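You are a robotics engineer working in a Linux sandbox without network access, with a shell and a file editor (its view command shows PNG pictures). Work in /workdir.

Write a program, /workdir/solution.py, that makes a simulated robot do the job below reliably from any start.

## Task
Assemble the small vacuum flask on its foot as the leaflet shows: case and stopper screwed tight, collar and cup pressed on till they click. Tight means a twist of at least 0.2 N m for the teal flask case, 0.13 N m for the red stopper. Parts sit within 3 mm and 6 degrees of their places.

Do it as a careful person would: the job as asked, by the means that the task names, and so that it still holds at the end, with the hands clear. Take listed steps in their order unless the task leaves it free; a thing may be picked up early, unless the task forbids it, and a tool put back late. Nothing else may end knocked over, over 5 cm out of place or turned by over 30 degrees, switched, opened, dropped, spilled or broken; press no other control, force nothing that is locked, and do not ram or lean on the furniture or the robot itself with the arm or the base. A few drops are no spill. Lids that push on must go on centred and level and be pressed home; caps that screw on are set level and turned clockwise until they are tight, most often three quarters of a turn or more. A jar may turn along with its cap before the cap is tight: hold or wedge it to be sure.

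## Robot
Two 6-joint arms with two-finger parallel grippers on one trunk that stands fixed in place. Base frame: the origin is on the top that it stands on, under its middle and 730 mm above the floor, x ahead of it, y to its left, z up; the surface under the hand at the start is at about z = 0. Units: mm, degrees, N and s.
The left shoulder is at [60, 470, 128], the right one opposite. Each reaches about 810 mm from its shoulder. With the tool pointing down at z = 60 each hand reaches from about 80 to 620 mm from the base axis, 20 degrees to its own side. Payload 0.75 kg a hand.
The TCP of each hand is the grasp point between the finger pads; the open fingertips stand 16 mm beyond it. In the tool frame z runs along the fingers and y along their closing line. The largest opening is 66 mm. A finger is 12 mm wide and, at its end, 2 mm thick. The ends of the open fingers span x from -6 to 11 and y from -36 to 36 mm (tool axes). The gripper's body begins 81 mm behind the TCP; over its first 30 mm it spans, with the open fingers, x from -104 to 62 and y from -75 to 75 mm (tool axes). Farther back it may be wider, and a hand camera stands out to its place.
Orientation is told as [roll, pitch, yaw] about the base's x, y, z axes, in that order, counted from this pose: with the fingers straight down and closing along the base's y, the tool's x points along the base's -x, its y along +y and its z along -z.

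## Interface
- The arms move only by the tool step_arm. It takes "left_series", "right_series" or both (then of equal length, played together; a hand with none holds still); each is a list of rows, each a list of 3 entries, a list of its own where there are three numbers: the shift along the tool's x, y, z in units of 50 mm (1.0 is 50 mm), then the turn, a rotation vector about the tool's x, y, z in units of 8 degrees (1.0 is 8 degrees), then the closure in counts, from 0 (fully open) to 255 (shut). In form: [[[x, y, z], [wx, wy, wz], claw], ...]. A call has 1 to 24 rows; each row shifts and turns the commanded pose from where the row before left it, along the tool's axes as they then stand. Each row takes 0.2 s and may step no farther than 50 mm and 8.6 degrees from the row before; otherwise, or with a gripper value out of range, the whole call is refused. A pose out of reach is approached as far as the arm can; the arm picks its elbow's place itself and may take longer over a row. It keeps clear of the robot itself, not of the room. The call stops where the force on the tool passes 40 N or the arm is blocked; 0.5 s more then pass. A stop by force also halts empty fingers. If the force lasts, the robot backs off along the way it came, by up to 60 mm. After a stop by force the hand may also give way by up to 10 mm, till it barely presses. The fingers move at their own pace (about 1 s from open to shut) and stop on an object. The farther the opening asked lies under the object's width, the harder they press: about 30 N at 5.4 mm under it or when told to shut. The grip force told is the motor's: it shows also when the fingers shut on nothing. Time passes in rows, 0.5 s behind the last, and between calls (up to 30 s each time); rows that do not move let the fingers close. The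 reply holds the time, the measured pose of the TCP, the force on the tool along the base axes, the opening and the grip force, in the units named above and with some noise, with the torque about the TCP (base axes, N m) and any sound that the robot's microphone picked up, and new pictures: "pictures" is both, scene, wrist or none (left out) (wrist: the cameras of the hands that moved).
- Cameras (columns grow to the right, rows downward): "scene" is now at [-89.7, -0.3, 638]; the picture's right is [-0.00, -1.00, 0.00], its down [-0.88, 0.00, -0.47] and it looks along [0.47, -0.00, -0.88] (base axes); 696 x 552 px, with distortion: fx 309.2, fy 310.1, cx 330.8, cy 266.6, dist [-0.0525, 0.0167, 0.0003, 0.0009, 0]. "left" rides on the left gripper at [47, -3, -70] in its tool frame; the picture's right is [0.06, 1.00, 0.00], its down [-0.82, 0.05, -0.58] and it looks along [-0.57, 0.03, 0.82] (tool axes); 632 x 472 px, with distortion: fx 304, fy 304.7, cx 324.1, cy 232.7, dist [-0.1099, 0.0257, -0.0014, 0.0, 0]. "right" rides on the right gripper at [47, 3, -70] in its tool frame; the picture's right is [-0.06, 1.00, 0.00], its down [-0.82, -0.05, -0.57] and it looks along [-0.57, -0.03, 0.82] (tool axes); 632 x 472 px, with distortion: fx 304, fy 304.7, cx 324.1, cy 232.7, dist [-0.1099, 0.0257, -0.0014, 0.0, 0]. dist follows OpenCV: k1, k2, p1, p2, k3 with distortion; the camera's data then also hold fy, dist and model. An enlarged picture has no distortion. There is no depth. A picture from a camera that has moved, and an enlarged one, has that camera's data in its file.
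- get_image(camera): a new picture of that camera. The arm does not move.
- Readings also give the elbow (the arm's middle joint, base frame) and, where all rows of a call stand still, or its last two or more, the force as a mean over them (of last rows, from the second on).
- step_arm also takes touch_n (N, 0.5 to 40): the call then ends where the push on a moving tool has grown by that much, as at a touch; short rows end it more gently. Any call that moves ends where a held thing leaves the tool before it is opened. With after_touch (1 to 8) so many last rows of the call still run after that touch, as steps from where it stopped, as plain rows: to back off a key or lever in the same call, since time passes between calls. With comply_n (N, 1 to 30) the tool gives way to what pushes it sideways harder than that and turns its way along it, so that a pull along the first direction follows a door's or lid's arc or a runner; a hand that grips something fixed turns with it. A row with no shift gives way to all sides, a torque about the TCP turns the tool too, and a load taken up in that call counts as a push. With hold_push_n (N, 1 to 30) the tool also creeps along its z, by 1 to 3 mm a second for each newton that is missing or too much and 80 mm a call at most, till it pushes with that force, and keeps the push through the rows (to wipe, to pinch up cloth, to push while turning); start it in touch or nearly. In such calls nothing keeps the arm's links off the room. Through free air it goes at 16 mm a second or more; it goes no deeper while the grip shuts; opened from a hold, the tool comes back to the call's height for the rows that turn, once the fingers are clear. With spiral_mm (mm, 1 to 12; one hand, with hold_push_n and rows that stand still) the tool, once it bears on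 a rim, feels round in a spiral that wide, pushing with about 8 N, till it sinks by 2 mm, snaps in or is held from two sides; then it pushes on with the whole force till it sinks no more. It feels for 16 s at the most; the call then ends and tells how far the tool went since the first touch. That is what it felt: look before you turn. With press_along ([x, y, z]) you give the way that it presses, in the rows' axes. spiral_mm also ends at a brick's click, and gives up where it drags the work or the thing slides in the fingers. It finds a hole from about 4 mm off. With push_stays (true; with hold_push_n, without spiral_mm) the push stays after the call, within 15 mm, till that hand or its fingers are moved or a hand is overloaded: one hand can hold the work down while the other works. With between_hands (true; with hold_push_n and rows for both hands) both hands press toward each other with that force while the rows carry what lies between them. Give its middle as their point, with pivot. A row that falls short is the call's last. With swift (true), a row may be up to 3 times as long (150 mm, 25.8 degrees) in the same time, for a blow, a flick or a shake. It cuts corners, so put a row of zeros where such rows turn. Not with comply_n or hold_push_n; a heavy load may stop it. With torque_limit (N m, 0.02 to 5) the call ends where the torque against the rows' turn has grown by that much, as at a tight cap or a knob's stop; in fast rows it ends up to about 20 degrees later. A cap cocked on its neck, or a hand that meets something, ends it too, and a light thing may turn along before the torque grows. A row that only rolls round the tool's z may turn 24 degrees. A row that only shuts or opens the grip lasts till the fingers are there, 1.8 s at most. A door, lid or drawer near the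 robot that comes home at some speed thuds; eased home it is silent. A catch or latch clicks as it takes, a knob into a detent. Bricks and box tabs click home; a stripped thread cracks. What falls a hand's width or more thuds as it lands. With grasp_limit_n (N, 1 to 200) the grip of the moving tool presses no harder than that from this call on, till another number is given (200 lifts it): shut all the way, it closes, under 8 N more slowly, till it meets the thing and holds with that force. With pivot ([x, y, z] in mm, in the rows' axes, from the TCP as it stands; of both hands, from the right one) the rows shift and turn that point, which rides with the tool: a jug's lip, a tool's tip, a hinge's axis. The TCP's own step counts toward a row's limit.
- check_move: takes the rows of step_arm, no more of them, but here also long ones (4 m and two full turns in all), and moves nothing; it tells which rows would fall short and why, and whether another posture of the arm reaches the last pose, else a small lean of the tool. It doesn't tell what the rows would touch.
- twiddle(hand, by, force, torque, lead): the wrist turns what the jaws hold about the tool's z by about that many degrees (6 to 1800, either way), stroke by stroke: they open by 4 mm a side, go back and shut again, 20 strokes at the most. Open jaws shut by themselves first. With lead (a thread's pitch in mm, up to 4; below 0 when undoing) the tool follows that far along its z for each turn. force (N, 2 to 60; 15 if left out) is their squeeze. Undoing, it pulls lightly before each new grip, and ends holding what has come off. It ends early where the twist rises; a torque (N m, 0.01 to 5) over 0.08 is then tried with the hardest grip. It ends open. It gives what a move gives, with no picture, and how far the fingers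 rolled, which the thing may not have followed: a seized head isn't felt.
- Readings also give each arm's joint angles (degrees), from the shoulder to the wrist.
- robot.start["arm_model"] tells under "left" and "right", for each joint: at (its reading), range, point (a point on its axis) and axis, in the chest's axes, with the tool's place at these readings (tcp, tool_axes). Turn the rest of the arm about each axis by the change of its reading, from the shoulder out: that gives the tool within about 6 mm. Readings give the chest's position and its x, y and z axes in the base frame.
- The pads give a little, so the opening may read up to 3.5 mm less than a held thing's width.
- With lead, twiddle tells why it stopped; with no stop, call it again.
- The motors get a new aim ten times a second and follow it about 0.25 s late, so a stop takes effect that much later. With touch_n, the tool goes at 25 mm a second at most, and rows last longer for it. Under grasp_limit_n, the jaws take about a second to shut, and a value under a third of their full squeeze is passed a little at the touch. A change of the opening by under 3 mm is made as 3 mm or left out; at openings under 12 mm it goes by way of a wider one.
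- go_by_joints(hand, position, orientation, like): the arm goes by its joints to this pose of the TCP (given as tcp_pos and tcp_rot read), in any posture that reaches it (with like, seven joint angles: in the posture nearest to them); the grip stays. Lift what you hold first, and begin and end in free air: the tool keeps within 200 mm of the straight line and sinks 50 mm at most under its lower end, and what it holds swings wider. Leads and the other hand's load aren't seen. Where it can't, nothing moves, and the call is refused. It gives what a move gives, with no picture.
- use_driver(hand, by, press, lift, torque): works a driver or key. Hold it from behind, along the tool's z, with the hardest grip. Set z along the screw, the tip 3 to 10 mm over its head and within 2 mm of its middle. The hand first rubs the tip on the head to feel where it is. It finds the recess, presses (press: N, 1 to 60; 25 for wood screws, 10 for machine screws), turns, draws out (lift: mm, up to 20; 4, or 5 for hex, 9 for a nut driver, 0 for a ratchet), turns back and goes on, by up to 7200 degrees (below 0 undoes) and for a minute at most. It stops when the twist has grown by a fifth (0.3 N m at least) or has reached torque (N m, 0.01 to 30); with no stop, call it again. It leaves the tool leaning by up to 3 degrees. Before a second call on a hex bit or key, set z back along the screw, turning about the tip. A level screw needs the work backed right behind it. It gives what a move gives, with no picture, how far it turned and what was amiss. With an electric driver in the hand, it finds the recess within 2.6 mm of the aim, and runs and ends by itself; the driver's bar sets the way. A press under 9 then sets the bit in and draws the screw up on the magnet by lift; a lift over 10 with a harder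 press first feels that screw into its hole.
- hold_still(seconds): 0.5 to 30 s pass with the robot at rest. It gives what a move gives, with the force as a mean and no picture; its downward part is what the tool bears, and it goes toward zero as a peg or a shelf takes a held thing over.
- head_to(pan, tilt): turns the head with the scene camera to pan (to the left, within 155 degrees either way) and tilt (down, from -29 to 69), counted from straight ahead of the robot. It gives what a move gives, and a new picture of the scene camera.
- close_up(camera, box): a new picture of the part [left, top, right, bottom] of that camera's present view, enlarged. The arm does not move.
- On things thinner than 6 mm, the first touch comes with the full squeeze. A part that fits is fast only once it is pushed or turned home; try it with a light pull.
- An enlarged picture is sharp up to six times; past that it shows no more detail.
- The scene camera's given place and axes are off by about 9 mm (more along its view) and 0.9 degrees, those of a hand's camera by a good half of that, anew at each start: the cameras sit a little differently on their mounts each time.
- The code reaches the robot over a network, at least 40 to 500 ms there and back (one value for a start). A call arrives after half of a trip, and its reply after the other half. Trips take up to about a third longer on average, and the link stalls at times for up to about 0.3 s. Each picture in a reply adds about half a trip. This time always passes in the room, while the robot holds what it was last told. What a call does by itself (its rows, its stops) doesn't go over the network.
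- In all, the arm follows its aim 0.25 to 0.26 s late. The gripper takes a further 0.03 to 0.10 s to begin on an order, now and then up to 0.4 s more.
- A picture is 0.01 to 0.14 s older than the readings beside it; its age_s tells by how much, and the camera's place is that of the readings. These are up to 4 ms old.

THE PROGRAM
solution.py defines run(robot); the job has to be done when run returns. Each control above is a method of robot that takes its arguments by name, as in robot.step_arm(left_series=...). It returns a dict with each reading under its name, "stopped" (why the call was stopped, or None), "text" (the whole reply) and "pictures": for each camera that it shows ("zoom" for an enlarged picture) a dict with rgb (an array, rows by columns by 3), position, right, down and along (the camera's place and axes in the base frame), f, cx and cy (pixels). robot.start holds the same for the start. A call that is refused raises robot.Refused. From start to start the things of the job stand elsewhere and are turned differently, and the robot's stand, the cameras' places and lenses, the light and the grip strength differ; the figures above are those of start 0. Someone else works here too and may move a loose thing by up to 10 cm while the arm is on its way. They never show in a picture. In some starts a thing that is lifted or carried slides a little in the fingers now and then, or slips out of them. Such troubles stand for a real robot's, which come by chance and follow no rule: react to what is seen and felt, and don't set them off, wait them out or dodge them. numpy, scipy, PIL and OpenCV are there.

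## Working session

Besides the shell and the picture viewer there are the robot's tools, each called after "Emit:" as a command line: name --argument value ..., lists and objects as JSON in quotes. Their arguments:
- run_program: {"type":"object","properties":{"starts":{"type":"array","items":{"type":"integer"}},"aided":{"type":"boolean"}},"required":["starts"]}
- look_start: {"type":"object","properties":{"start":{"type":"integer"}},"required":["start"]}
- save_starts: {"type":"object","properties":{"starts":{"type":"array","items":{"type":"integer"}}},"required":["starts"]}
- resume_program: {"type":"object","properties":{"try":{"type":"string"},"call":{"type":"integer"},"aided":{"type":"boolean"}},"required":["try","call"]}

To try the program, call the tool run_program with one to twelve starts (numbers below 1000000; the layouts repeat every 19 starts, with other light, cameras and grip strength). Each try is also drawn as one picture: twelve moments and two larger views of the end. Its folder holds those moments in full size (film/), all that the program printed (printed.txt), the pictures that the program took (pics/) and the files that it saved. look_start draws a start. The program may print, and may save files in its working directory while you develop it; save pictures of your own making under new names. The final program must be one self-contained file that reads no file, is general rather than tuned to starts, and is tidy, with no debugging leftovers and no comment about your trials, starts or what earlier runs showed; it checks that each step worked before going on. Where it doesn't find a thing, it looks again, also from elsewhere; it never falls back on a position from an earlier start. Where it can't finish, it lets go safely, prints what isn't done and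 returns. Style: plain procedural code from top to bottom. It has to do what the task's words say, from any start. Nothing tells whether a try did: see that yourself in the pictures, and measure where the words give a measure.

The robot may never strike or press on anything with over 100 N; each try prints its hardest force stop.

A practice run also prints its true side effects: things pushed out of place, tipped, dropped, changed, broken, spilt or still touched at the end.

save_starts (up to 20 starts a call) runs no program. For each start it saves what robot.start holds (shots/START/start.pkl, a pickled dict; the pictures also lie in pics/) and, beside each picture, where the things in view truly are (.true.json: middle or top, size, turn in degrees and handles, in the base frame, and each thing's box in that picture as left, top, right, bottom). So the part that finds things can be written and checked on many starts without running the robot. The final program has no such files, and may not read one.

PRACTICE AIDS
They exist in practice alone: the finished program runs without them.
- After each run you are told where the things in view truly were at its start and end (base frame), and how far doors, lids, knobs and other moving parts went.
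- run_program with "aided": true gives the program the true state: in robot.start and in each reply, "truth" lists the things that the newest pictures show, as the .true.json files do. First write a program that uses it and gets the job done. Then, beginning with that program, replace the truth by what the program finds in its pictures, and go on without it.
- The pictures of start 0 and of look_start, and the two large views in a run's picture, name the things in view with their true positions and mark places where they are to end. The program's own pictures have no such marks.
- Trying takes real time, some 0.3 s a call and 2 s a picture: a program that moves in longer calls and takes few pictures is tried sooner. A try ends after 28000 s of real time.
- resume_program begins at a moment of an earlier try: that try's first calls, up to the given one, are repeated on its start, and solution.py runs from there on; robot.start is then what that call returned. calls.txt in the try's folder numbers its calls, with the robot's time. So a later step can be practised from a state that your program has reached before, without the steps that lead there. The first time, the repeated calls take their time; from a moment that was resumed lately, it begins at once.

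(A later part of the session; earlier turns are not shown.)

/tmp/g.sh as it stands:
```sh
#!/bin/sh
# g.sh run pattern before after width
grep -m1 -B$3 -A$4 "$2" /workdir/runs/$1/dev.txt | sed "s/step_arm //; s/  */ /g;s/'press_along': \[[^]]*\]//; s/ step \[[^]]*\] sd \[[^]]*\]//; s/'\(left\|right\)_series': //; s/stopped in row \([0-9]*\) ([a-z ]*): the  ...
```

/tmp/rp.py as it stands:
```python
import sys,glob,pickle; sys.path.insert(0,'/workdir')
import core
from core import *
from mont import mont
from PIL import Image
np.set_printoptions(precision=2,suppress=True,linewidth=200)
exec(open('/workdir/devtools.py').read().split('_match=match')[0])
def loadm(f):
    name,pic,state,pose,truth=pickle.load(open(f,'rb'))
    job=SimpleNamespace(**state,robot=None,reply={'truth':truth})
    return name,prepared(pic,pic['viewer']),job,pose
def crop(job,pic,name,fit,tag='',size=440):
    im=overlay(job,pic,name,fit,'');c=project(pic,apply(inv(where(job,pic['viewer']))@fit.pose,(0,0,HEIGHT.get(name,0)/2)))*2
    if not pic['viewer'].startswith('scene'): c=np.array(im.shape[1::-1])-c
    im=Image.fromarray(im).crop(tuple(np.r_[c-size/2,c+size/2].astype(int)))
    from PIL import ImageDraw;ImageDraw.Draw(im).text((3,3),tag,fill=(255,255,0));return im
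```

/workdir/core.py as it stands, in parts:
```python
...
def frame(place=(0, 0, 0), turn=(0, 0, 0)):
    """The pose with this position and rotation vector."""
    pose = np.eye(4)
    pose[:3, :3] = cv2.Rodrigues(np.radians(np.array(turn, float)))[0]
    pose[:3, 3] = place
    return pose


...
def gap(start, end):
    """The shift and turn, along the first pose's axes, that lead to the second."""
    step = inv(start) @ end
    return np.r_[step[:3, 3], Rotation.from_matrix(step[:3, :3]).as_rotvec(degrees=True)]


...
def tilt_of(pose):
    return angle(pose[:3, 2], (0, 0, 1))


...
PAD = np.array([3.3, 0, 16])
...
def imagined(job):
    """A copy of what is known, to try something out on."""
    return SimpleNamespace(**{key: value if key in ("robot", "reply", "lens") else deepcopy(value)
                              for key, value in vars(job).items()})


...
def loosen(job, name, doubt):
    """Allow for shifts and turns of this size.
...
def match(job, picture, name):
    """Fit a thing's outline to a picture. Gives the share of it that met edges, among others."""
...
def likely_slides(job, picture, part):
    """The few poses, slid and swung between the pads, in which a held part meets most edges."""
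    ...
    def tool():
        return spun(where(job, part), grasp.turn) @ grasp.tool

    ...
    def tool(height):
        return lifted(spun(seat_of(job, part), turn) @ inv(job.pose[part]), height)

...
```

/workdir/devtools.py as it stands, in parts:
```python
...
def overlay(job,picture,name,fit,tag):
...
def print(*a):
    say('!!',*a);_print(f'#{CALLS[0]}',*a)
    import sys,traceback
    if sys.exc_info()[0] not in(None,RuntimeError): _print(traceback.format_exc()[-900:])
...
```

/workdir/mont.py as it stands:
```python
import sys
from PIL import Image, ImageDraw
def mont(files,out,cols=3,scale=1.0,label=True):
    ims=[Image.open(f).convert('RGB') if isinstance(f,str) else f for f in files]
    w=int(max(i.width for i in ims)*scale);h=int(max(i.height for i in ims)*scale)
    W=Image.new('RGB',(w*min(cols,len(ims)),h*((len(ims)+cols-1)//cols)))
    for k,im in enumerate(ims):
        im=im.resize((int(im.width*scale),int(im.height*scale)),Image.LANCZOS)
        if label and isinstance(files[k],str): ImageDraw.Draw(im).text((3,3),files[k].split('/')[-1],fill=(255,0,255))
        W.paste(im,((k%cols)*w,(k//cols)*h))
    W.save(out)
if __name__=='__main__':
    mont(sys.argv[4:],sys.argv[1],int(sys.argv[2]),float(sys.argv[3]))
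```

```bash
cd /workdir; /tmp/g.sh 036_start13 "sits badly" 8 12 170; echo ======; /tmp/g.sh 036_start11 "seal slipped" 12 2 170; echo ...; /tmp/g.sh 036_start11 "sits askew" 26 10 170; echo =====; /tmp/g.sh 036_start16 "seal slipped" 10 1 170
```

```text
< pick None cpu 3.8
> insert
 #215 375.1s r {24} at [291.6 -5.4 368.7] F [2.1, 2.2, -0.2] open 41.9 grip 31.6 
 #216 377.2s r {7} at [271.4 6.9 359.7] F [4.1, 3.1, -0.5] open 41.9 grip 32.5 
 069@217 right case share 0.41 n 438 surprise 3.9 est-true [ -6.77 -19.51 -0.8 ] tilt 10.8/24
 070@217 right foot share 0.89 n 120 surprise 1.1 est-true [-1.67 -2.26 -3.64] tilt 0.2/0
 071@217 right ring share 0.55 n 166 surprise 1.9 est-true [-2.83 -1.52 1.86] tilt 0.9/1
 072@217 right seal share 0.77 n 233 surprise 1.0 est-true [-2.92 -1.52 1.24] tilt 0.3/0
!! Trouble: the case sits badly in the fingers.
> lay_out
 #218 385.2s r {21} at [ 402.8 -202.7 63.9] F [0.5, 0.9, 0.4] open 41.9 grip 32.3 
 073@219 right case share 0.63 n 302 surprise 2.1 est-true [-13.84 -1.65 5.18] tilt 78.7/79
> lower right case 0 10
< lower 0.40472422849757805 cpu 0.0
 #220 389.1s r {2} at [ 401.7 -203.4 60.8] F [-0.9, -1.7, 0.4] open 62.6 grip 0.1 
 #221 390.8s r {5} at [ 402.4 -188. 99.4] F [0.6, 0.0, -1.2] open 62.6 grip 0.0 
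 #222 394.4s r {14} at [ 253.9 -469.9 279.3] F [2.4, -0.5, 1.4] open 62.6 grip 0.0 
< lay_out None cpu 2.1
> survey
> look_closer case
< look_closer None cpu 1.2
======
 #182 315.8s l {1} at [424.1 -40.3 41.2] F [-3.4, 6.1, 0.6] open 27.5 grip 0.0 
 052@183 left seal share 0.71 n 244 surprise 2.2 est-true [5.32 4.47 0.57] tilt 0.5/0
 #184 318.0s l {2} at [428.7 -45.1 23.8] F [-2.7, 4.9, -0.1] open 27.5 grip 0.0 
 #185 318.9s l {1} at [429.8 -46.2 23. ] F [0.5, -0.9, 1.7] open 27.5 grip 0.1 
 #186 319.8s l {1} at [428.9 -44.5 19.6] F [3.6, -5.7, 0.9] open 27.5 grip 0.0 
 #187 320.7s l {1} at [428.6 -46.3 23.5] F [-0.5, 1.5, -1.0] open 27.5 grip 0.1 
 #188 321.6s l {1} at [430.3 -45.3 23.5] F [3.6, -4.6, -0.1] open 27.5 grip 0.1 
 #189 322.4s l {1} at [427.2 -44.9 20.7] F [4.6, -6.6, 0.2] open 27.5 grip 0.1 
 #190 323.4s l {1} at [428.1 -44.6 24. ] F [-0.7, 2.3, -1.4] open 27.5 grip 0.0 
 #191 325.7s l {2, 'grasp_limit_n': 10} at [430.2 -45.8 25.4] F [4.7, -6.5, 0.1] open 8.0 grip 17.2 
 053@192 left seal share 0.88 n 153 surprise 4.3 est-true [5.7 5.13 1.25] tilt 0.6/1
LOST 193 stopped in row 4 (left hand): the held thing left the tool; the commanded pose is now the measured one None [('left', array([430., -44., 60.]), 0.0), ('right', a
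!! Trouble: the seal slipped out of the fingers.
 #194 329.9s go_by_joints l {} at [431.3 -44.7 60.7] F [2.7, -3.9, 0.7] open 0.0 grip 25.4 
 #195 335.6s l {24} at [273.4 460.9 285.6] F [1.7, -0.4, 2.1] open 0.0 grip 25.2 
...
 #217 369.1s r {1} at seat+[-0.2 -0.3 19.3] 0.4deg F [2.4, 5.5, 1.2] open 8.0 grip 22.0 
 #218 370.0s r {1} at seat+[-0.2 -0.2 18.7] 0.5deg F [2.2, 6.7, 1.2] open 8.0 grip 22.4 
 #219 370.9s r {1} at seat+[ 0. 0.2 16.5] 0.5deg F [3.9, 6.2, 2.1] open 8.0 grip 22.0 
 #220 371.8s r {1} at seat+[-0.7 0.2 9.7] 0.7deg F [2.6, 7.1, 1.6] open 8.0 grip 22.2 
< lower 9.673155308948395 cpu 0.0
 062@221 right seal share 0.78 n 139 surprise 0.7 est-true [2.12 3.5 1.27] tilt 0.7/0
 063@221 right foot share 0.78 n 156 surprise 1.1 est-true [ 3.95 2.88 -3.26] tilt 0.1/0
 064@221 right liner share 0.70 n 84 surprise 1.2 est-true [3.35 3.01 0.62] tilt 0.7/0
 065@221 right ring share 0.92 n 148 surprise 1.1 est-true [2.91 3.16 1.51] tilt 0.3/0
> lower right seal 9.5 0.8
 #222 374.6s r {1} at seat+[-0.5 0.3 10.2] 0.6deg F [2.4, 6.1, 1.2] open 8.0 grip 22.4 
 #223 375.5s r {1} at seat+[-0.4 -0. 9.3] 0.5deg F [2.4, 5.4, 1.0] open 8.0 grip 22.0 
< lower 9.347819759093056 cpu 0.0
> lower right seal -1 1.2
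 #224 376.4s r {1} at seat+[-0.3 -0.1 7.5] 0.5deg F [2.9, 6.4, 2.0] open 8.0 grip 22.0 
 #225 377.3s r {1} at seat+[-0.3 -0.2 7.5] 0.6deg F [3.0, 7.2, 3.3] open 8.0 grip 22.0 
 #226 378.2s r {1} at seat+[-0.6 -0.3 7.5] 0.7deg F [1.9, 4.2, 2.0] open 8.0 grip 21.9 
 #227 379.1s r {1} at seat+[-0.6 -0.2 7.5] 0.9deg F [3.2, 7.0, 3.6] open 8.0 grip 21.8 
 #228 380.1s r {1} at seat+[-0.9 0. 7.4] 1.3deg F [2.0, 5.1, 4.8] open 8.0 grip 21.8 
< lower 7.427416223614671 cpu 0.0
 #229 381.4s r {2} at [289.2 36.9 194.9] F [1.5, 4.8, 4.1] open 26.9 grip 0.1 
 #230 383.1s r {5} at [287.9 26.7 243.1] F [-2.7, -5.3, -2.0] open 26.9 grip 0.2 
> inspect right seal 0
 066@231 right foot share 0.75 n 148 surprise 1.1 est-true [ 4.98 3.15 -3.33] tilt 0.2/0
 067@231 right seal share 0.56 n 277 surprise 1.9 est-true [2.36 3. 2.76] tilt 12.1/13
SEATED seal 0 False [-0.4 0.1 4.9] 12.1 ([299.0, 28.0, 174.0], 13)
!! Trouble: the seal sits askew.
 #232 389.2s r {21} at [ 253.1 -470.6 276.4] F [2.2, 0.2, 1.7] open 26.9 grip 0.0 
> survey
< survey None cpu 0.3
> mount seal
SEATED seal 0 False [-0.4 0.2 4.8] 12.4 ([299.0, 28.0, 174.0], 13)
> way_to_seat seal
< way_to_seat part=seal tilt=10 width=9 shut=0 opening=27 back=42.5 cost=1.1 hand=left turn=220 cpu 2.7
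> pick
 #237 394.9s l {2} at [248.3 472.7 281.1] F [0.4, 0.2, -0.5] open 26.9 grip 0.1 
 #238 399.5s l {19} at [303.5 17.9 234.8] F [-2.0, 5.5, -2.6] open 26.9 grip 0.0 
=====
 058@225 left seal share 0.78 n 236 surprise 3.1 est-true [-1.3 -4. 1.51] tilt 0.2/0
 #226 408.9s l {2} at [414.3 380.9 22.4] F [0.1, 0.4, 0.8] open 26.9 grip 0.0 
 #227 409.8s l {1} at [414.1 380. 19.9] F [1.0, -0.2, 2.1] open 26.9 grip 0.3 
 #228 412.6s l {2, 'grasp_limit_n': 10} at [414.1 381.1 19.8] F [-1.0, 3.2, 7.5] open 8.4 grip 10.5 
 059@229 left seal share 0.92 n 138 surprise 2.1 est-true [-1.76 -3.89 1.42] tilt 0.3/0
 #230 416.0s l {4} at [412.7 379.4 51.2] F [0.0, 0.8, -2.0] open 8.4 grip 9.8 
 060@231 left seal share 0.93 n 136 surprise 0.8 est-true [-1.53 -4.68 1.64] tilt 1.0/1
< pick None cpu 1.8
> insert
LOST 232 stopped in row 8 (left hand): the held thing left the tool; the commanded pose is now the measured one thud [('left', array([355., 248., 174.]), 0.0), ('right', 
!! Trouble: the seal slipped out of the fingers.
 #233 421.6s go_by_joints l {} at [355.3 247.9 173.8] F [-0.2, -0.1, -0.6] open 0.0 grip 10.9 
```

```bash
cd /workdir; /tmp/g.sh 036_start18 "case slipped" 10 5 170; echo ======; /tmp/g.sh 036_start18 "stopper slipped" 9 135 160 | grep -v "^> \|^< \(survey\|look_cl\|lower\|mount\)"
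```

```text
 #213 400.6s r {1} at [ 449.6 -152.8 29.6] F [1.4, 1.9, -0.6] open 66.0 grip 0.1 
 #214 401.7s r {1} at [ 449.8 -154.1 30.1] F [0.6, 0.5, -1.3] open 66.0 grip 0.0 
 #215 402.8s r {1} at [ 449.8 -153.2 30.9] F [0.4, -0.7, -1.4] open 66.0 grip 0.0 
 #216 404.3s r {2, 'grasp_limit_n': 200} at [ 450.2 -152.1 32.6] F [-0.2, -1.1, -0.8] open 56.8 grip 32.7 
 067@217 right case share 0.78 n 411 surprise 0.1 est-true [2.39 7.97 6.74] tilt 89.9/90
 #218 410.0s r {4} at [ 449.8 -152.5 64.9] F [0.8, -0.3, -3.1] open 56.6 grip 33.0 
 068@219 right case share 0.76 n 412 surprise 0.6 est-true [2.26 7.49 6.21] tilt 89.9/90
< pick None cpu 5.5
> insert
LOST 220 stopped in row 8 (right hand): the held thing left the tool; the commanded pose is now the measured one None [('left', array([247., 469., 278.]), 26.9), ('right'
!! Trouble: the case slipped out of the fingers.
 #221 418.1s go_by_joints r {} at [ 428.1 -135.3 189.6] F [-3.3, -2.6, -2.4] open 0.0 grip 25.8 
 #222 423.6s r {23} at [ 251.5 -471. 280.1] F [2.4, -0.6, 1.3] open 0.0 grip 26.0 
> survey
> look_closer case
< look_closer None cpu 1.2
======
 #398 795.2s r {3} at [ 259. -199.1 35.5] F [0.9, 0.1, 2.3] open 55.0 grip 0.0 
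 #399 796.3s r {1} at [ 257.5 -198.4 32.6] F [0.0, 1.0, 1.2] open 55.0 grip 0.1 
 #400 798.8s r {2, 'grasp_limit_n': 15} at [ 256.1 -199.2 30.4] F [-0.9, -0.4, 2.6] open 36.6 grip 12.9 
 123@401 right stopper share 0.66 n 191 surprise 1.1 est-true [ 1.5 -2.8 0.17] tilt 0.7/0
 #402 802.6s r {4} at [ 255.9 -199.2 62.3] F [-0.4, 1.1, -3.0] open 36.6 grip 12.6 
 124@403 right stopper share 0.66 n 191 surprise 0.5 est-true [ 1.48 -2.79 0.36] tilt 1.0/1
< pick None cpu 2.0
LOST 404 stopped in row 4 (right hand): the held thing left the tool; the commanded pose is now the measured one None [('left', array([249., 472., 278.]), 60.5)
!! Trouble: the stopper slipped out of the fingers.
 #405 808.8s r {2} at [ 282.5 -136.3 147.8] F [-0.2, 0.3, -0.9] open 24.8 grip 0.0 
 #406 810.8s r {5} at [ 288.4 -148.1 185.8] F [0.5, -0.4, -1.8] open 24.8 grip 0.2 
 #407 811.9s go_by_joints r {} at [ 288.8 -148. 187.2] F [0.1, 0.6, 0.8] open 24.8 grip 0.1 
 #408 816.0s r {16} at [ 251.6 -469.2 278.3] F [3.3, -0.1, 1.5] open 24.8 grip 0.0 
< way_to_seat None cpu 0.0
< way_to_table ['part=stopper tilt=95 width=37.0 shut=0 opening=53 back=58.5 cost=1.1 hand=right turn=0', '[ 266. -240. 19.] axis [ 1. 0. -0.]'] cpu 3.8
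 #414 826.0s r {2} at [ 249.5 -470. 277.3] F [2.2, 0.0, 0.7] open 52.9 grip 0.0 
 #415 829.5s r {13} at [ 282.2 -150.4 89.4] F [-0.9, -2.5, -0.5] open 52.9 grip 0.1 
 125@416 right stopper share 0.48 n 241 surprise 0.5 est-true [ 3.02 -0.91 -0.59] tilt 90.0/90
!! Trouble: the stopper is not where it was.
 #417 834.8s r {14} at [ 250.2 -470.2 279.1] F [2.5, 0.4, 1.1] open 52.9 grip 0.0 
< way_to_seat None cpu 0.0
< way_to_table ['part=stopper tilt=95 width=37.0 shut=0 opening=53 back=58.5 cost=1.4 hand=right turn=0', '[ 266. -240. 18.] axis [1. 0. 0.]'] cpu 3.8
 #423 844.4s r {2} at [ 248.3 -470.2 278.3] F [1.1, 0.0, 0.6] open 52.9 grip 0.1 
 #424 847.9s r {13} at [ 281.7 -150.4 89.8] F [-1.1, -1.8, -0.5] open 52.9 grip 0.0 
 126@425 right stopper share 0.50 n 241 surprise 0.4 est-true [ 3.09 -0.97 -0.44] tilt 90.0/90
 #426 850.9s r {3} at [ 282.3 -147.6 67.9] F [0.5, 0.8, 1.1] open 52.9 grip 0.2 
 127@427 right stopper share 0.43 n 235 surprise 0.5 est-true [ 3.09 -0.96 -0.22] tilt 90.0/90
!! Trouble: the stopper is not where it was.
 #428 856.3s r {15} at [ 252.2 -470.5 278.2] F [0.2, 0.6, -1.5] open 52.9 grip 0.1 
< way_to_seat None cpu 0.0
< way_to_table ['part=stopper tilt=110 width=37.0 shut=0 opening=53 back=58.5 cost=1.2 hand=right turn=0', '[ 266. -240. 18.] axis [1. 0. 0.]'] cpu 3.5
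 #434 865.5s r {2} at [ 251.7 -471.3 280.2] F [1.0, 0.9, 0.1] open 52.9 grip 0.0 
 #435 868.8s r {12} at [ 276.3 -161.3 86.8] F [0.0, 1.4, 1.7] open 52.9 grip 0.1 
 128@436 right stopper share 0.62 n 226 surprise 2.7 est-true [ 2.19 -1.86 0.09] tilt 92.6/90
 #437 872.0s r {3} at [ 279.7 -153.6 62.6] F [-2.0, -2.0, 0.7] open 52.9 grip 0.1 
 #438 873.0s r {1} at [ 279.3 -151.1 64.5] F [-1.2, -2.1, 0.1] open 52.9 grip 0.0 
 129@439 right stopper share 0.58 n 212 surprise 1.9 est-true [ 2.16 -2.4 0.59] tilt 93.1/90
 #440 876.1s r {4} at [ 284.7 -141. 34.5] F [-1.7, -1.6, 0.1] open 52.9 grip 0.1 
 #441 877.3s r {1} at [ 283.1 -141.2 30.4] F [-1.2, -1.9, 1.4] open 52.9 grip 0.1 
 #442 878.4s r {1} at [ 284. -142.5 29.5] F [0.9, 0.2, 0.4] open 52.9 grip 0.0 
 #443 880.9s r {2, 'grasp_limit_n': 15} at [ 283. -143.2 28.3] F [0.2, -0.5, 2.1] open 36.8 grip 16.3 
 130@444 right stopper share 0.59 n 202 surprise 1.9 est-true [ 1.41 -2.93 0.13] tilt 93.5/90
 #445 884.5s r {4} at [ 282.9 -144.4 61.1] F [-0.3, -0.1, -2.9] open 36.8 grip 16.0 
 131@446 right stopper share 0.61 n 201 surprise 0.5 est-true [ 2.42 -1.73 0.34] tilt 93.6/90
< pick None cpu 1.6
 #447 889.4s r {10} at [ 288.3 -239.8 56.8] F [2.2, 1.4, -0.9] open 36.8 grip 16.1 
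 132@448 right stopper share 0.56 n 201 surprise 0.8 est-true [ 2.44 -2.93 0.04] tilt 90.0/87
 #449 892.6s r {2} at [ 288.8 -239.3 53.3] F [1.1, 0.1, 1.3] open 36.8 grip 15.8 
 #450 893.9s r {2} at [ 289.2 -238.7 46.9] F [1.0, 0.6, 1.2] open 36.8 grip 15.7 
 #451 895.0s r {1} at [ 289.5 -238.6 42. ] F [1.2, 0.6, 1.9] open 36.8 grip 15.5 
 #452 896.1s r {1} at [ 289.4 -238.7 38.1] F [0.4, 0.4, 1.2] open 36.8 grip 15.6 
 #453 897.2s r {1} at [ 289.1 -238.9 35.6] F [-0.2, 0.9, 0.4] open 36.8 grip 16.0 
 #454 898.3s r {1} at [ 289. -238.8 33. ] F [-0.7, 0.6, 1.5] open 36.8 grip 16.5 
 #455 899.4s r {1} at [ 289. -238.8 29.1] F [0.7, 0.1, 1.6] open 36.8 grip 16.2 
 #456 900.9s r {2} at [ 288.2 -239.3 27.6] F [-0.3, -0.1, 0.4] open 52.7 grip 0.1 
 #457 902.8s r {5} at [ 272.2 -241.4 67.2] F [0.3, 0.0, -1.8] open 52.7 grip 0.1 
 #458 906.0s r {11} at [ 251. -469.9 277.2] F [0.2, 0.0, -2.5] open 52.7 grip 0.0 
< lay_out None cpu 0.7
< way_to_seat None cpu 0.0
< way_to_seat part=stopper tilt=20 width=37 shut=0 opening=55 back=49.5 cost=1.1 hand=right turn=120 cpu 1.4
< way_to_table ['part=stopper tilt=55 width=37.0 shut=0 opening=53 back=63.5 cost=1.0 hand=right turn=0', '[ 280. -240. 0.] axis [0. 0. 1.]'] cpu 5.7
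 #464 917.2s r {2} at [ 250.7 -470.7 280.3] F [0.2, -0.3, 0.5] open 52.7 grip 0.1 
 #465 920.3s r {11} at [ 336.9 -244.4 75.1] F [-3.4, -2.8, -0.2] open 52.7 grip 0.1 
 133@466 right stopper share 0.57 n 214 surprise 1.6 est-true [ 2.03 -2.11 -0.38] tilt 90.0/90
 #467 923.2s r {3} at [ 321.5 -238.8 56.1] F [2.4, 0.6, 0.8] open 52.7 grip 0.0 
 134@468 right stopper share 0.62 n 210 surprise 1.6 est-true [ 1.71 -2.05 -0.59] tilt 89.9/90
 #469 926.6s r {5} at [ 297. -238.8 23.9] F [1.2, 0.7, 1.0] open 52.7 grip 0.1 
 #470 927.8s r {1} at [ 296.4 -239.2 21.3] F [0.1, -1.1, 1.1] open 52.7 grip 0.1 
 #471 929.9s r {2, 'grasp_limit_n': 15} at [ 295.6 -239.4 19.8] F [-0.8, -0.6, 2.8] open 36.6 grip 12.4 
 135@472 right stopper share 0.50 n 159 surprise 2.3 est-true [ 1.97 -3.55 -0.79] tilt 91.5/90
 #473 933.6s r {4} at [ 294.6 -240.8 51.5] F [-0.6, -0.1, -2.4] open 36.6 grip 12.3 
 136@474 right stopper share 0.49 n 158 surprise 1.5 est-true [ 1.55 -2.41 -1.05] tilt 93.9/90
!! Trouble: the stopper sits badly in the fingers.
 #475 941.5s r {24} at [ 281.2 -241. 55.8] F [2.9, 1.0, -1.4] open 36.6 grip 12.2 
 137@476 right stopper share 0.63 n 158 surprise 1.3 est-true [-0.29 -0.95 -0.12] tilt 2.8/0
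 #477 944.9s r {2} at [ 282.7 -241. 52.2] F [1.5, 0.3, 1.8] open 36.6 grip 12.2 
 #478 946.0s r {1} at [ 283.2 -241.2 45. ] F [1.2, 0.4, 0.3] open 36.6 grip 12.1 
 #479 947.1s r {1} at [ 283.4 -241.4 40.9] F [1.1, -0.1, 1.3] open 36.6 grip 12.6 
 #480 948.2s r {1} at [ 283.3 -241.8 37.6] F [0.7, 0.2, 0.4] open 36.6 grip 12.3 
 #481 949.4s r {1} at [ 283.6 -242. 34.3] F [1.1, 0.5, 1.0] open 36.6 grip 12.8 
 #482 950.5s r {1} at [ 283.7 -242. 31.7] F [0.4, -0.6, 0.4] open 36.6 grip 12.8 
 #483 951.6s r {1} at [ 284.2 -241.7 29. ] F [-0.1, -1.1, 3.4] open 36.6 grip 12.2 
 #484 953.1s r {2} at [ 283.5 -241.5 27.8] F [0.9, -0.6, 0.9] open 53.6 grip 0.1 
 #485 955.0s r {5} at [ 304.8 -271.2 50.2] F [-0.5, -0.2, -2.4] open 53.6 grip 0.2 
 #486 960.6s r {23} at [ 251.6 -470.7 277.3] F [0.6, 0.7, -2.9] open 53.6 grip 0.1 
< lay_out None cpu 1.0
< way_to_seat part=stopper tilt=20 width=37 shut=0 opening=55 back=49.5 cost=1.1 hand=right turn=120 cpu 1.3
 #492 967.4s r {2} at [ 251.7 -471.8 279.8] F [1.3, 1.3, -0.3] open 53.6 grip 0.1 
 #493 972.1s r {19} at [ 298.2 -256.2 80.2] F [0.7, -0.1, 1.0] open 53.6 grip 0.1 
 138@494 right stopper share 0.72 n 220 surprise 1.3 est-true [ 1.88 -2.49 0.34] tilt 0.1/0
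 #495 975.1s r {3} at [ 291.8 -250. 59.2] F [1.1, 0.4, 1.3] open 53.6 grip 0.1 
 139@496 right stopper share 0.66 n 207 surprise 1.5 est-true [ 1.7 -2.94 -0.01] tilt 0.1/0
 #497 978.0s r {3} at [ 286.1 -242.8 34.5] F [0.1, 0.0, 1.8] open 53.6 grip 0.0 
 #498 979.1s r {1} at [ 286.2 -241.8 32.5] F [0.0, -0.4, 2.1] open 53.6 grip 0.0 
 #499 981.2s r {2, 'grasp_limit_n': 15} at [ 285. -241.6 31.7] F [-0.8, -0.6, 4.8] open 36.6 grip 15.6 
 140@500 right stopper share 0.64 n 193 surprise 0.4 est-true [ 1.38 -2.96 -0.42] tilt 0.3/0
 #501 984.8s r {4} at [ 283.9 -242. 63.9] F [0.5, -0.2, -2.5] open 36.6 grip 15.6 
```

```bash
cd /workdir; cat > /tmp/a8.py <<'E'
exec(open('/tmp/rp.py').read())
name,pic,job,pose=loadm('runs/036_start13/m069_case.pkl')
print(job.pose['case'][:3,3],job.opening,job.grasp.tilt,job.grasp.tool[:3,3])
ims=[]
for g in [job.pose[name],*likely_slides(job,pic,name)]:
    t=imagined(job);t.pose[name]=g;loosen(t,name,[1.5,1,1.5,3,3,3]);f=match(t,pic,name)
    print(round(f.share,2),f.count,gap(frame(PAD/2),g@inv(job.pose[name])@frame(PAD/2)),tilt_of(f.pose))
    ims.append(Image.fromarray(overlay(t,pic,name,f,'')).resize((843,630)))
W=Image.new('RGB',(1686,1260));[W.paste(i,(843*(k%2),630*(k//2))) for k,i in enumerate(ims)];W.save('/tmp/a.png')
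E
python3 /tmp/a8.py; /tmp/g.sh 036_start13 "sits badly" 16 0 170 | head -9
```

```text
[-154.04    9.17   59.7 ] {'left': 26.8, 'right': 41.9} -70 [  4.35   0.   165.07]
0.24 432 [ 0. -0.  0.  0. -0.  0.] 8.743201818757347
0.29 333 [-9.75 -0.    6.    0.   12.    0.  ] 12.12354478425035
0.38 272 [-1.5  -0.   -3.75  0.   24.    0.  ] 24.005242775669792
0.25 312 [-9.   -0.    5.25  0.   16.    0.  ] 15.44708004694153
 #207 358.2s r {1} at [375.1 -96.7 33.9] F [-2.3, -2.5, 0.9] open 65.3 grip 0.0 
 #208 359.1s r {1} at [373.9 -95.8 32.1] F [1.3, 1.3, 0.4] open 65.3 grip 0.0 
 #209 360.0s r {1} at [372.4 -97.3 31.6] F [-0.3, 0.6, -1.2] open 65.3 grip 0.1 
 #210 360.8s r {1} at [373.9 -96.7 32.8] F [0.5, 0.4, -1.5] open 65.3 grip 0.1 
 #211 362.3s r {2, 'grasp_limit_n': 200} at [374.4 -95.8 34.3] F [1.4, 1.7, 0.8] open 46.6 grip 32.6 
 067@212 right case share 0.77 n 460 surprise 5.6 est-true [ 7.36 -5.45 5.53] tilt 89.7/90
 #213 366.4s r {4} at [374.8 -95.5 65.9] F [-0.8, -0.2, -2.3] open 46.6 grip 33.0 
 068@214 right case share 0.73 n 456 surprise 1.6 est-true [ 7.22 -4.63 6.22] tilt 89.7/90
< pick None cpu 3.8
```

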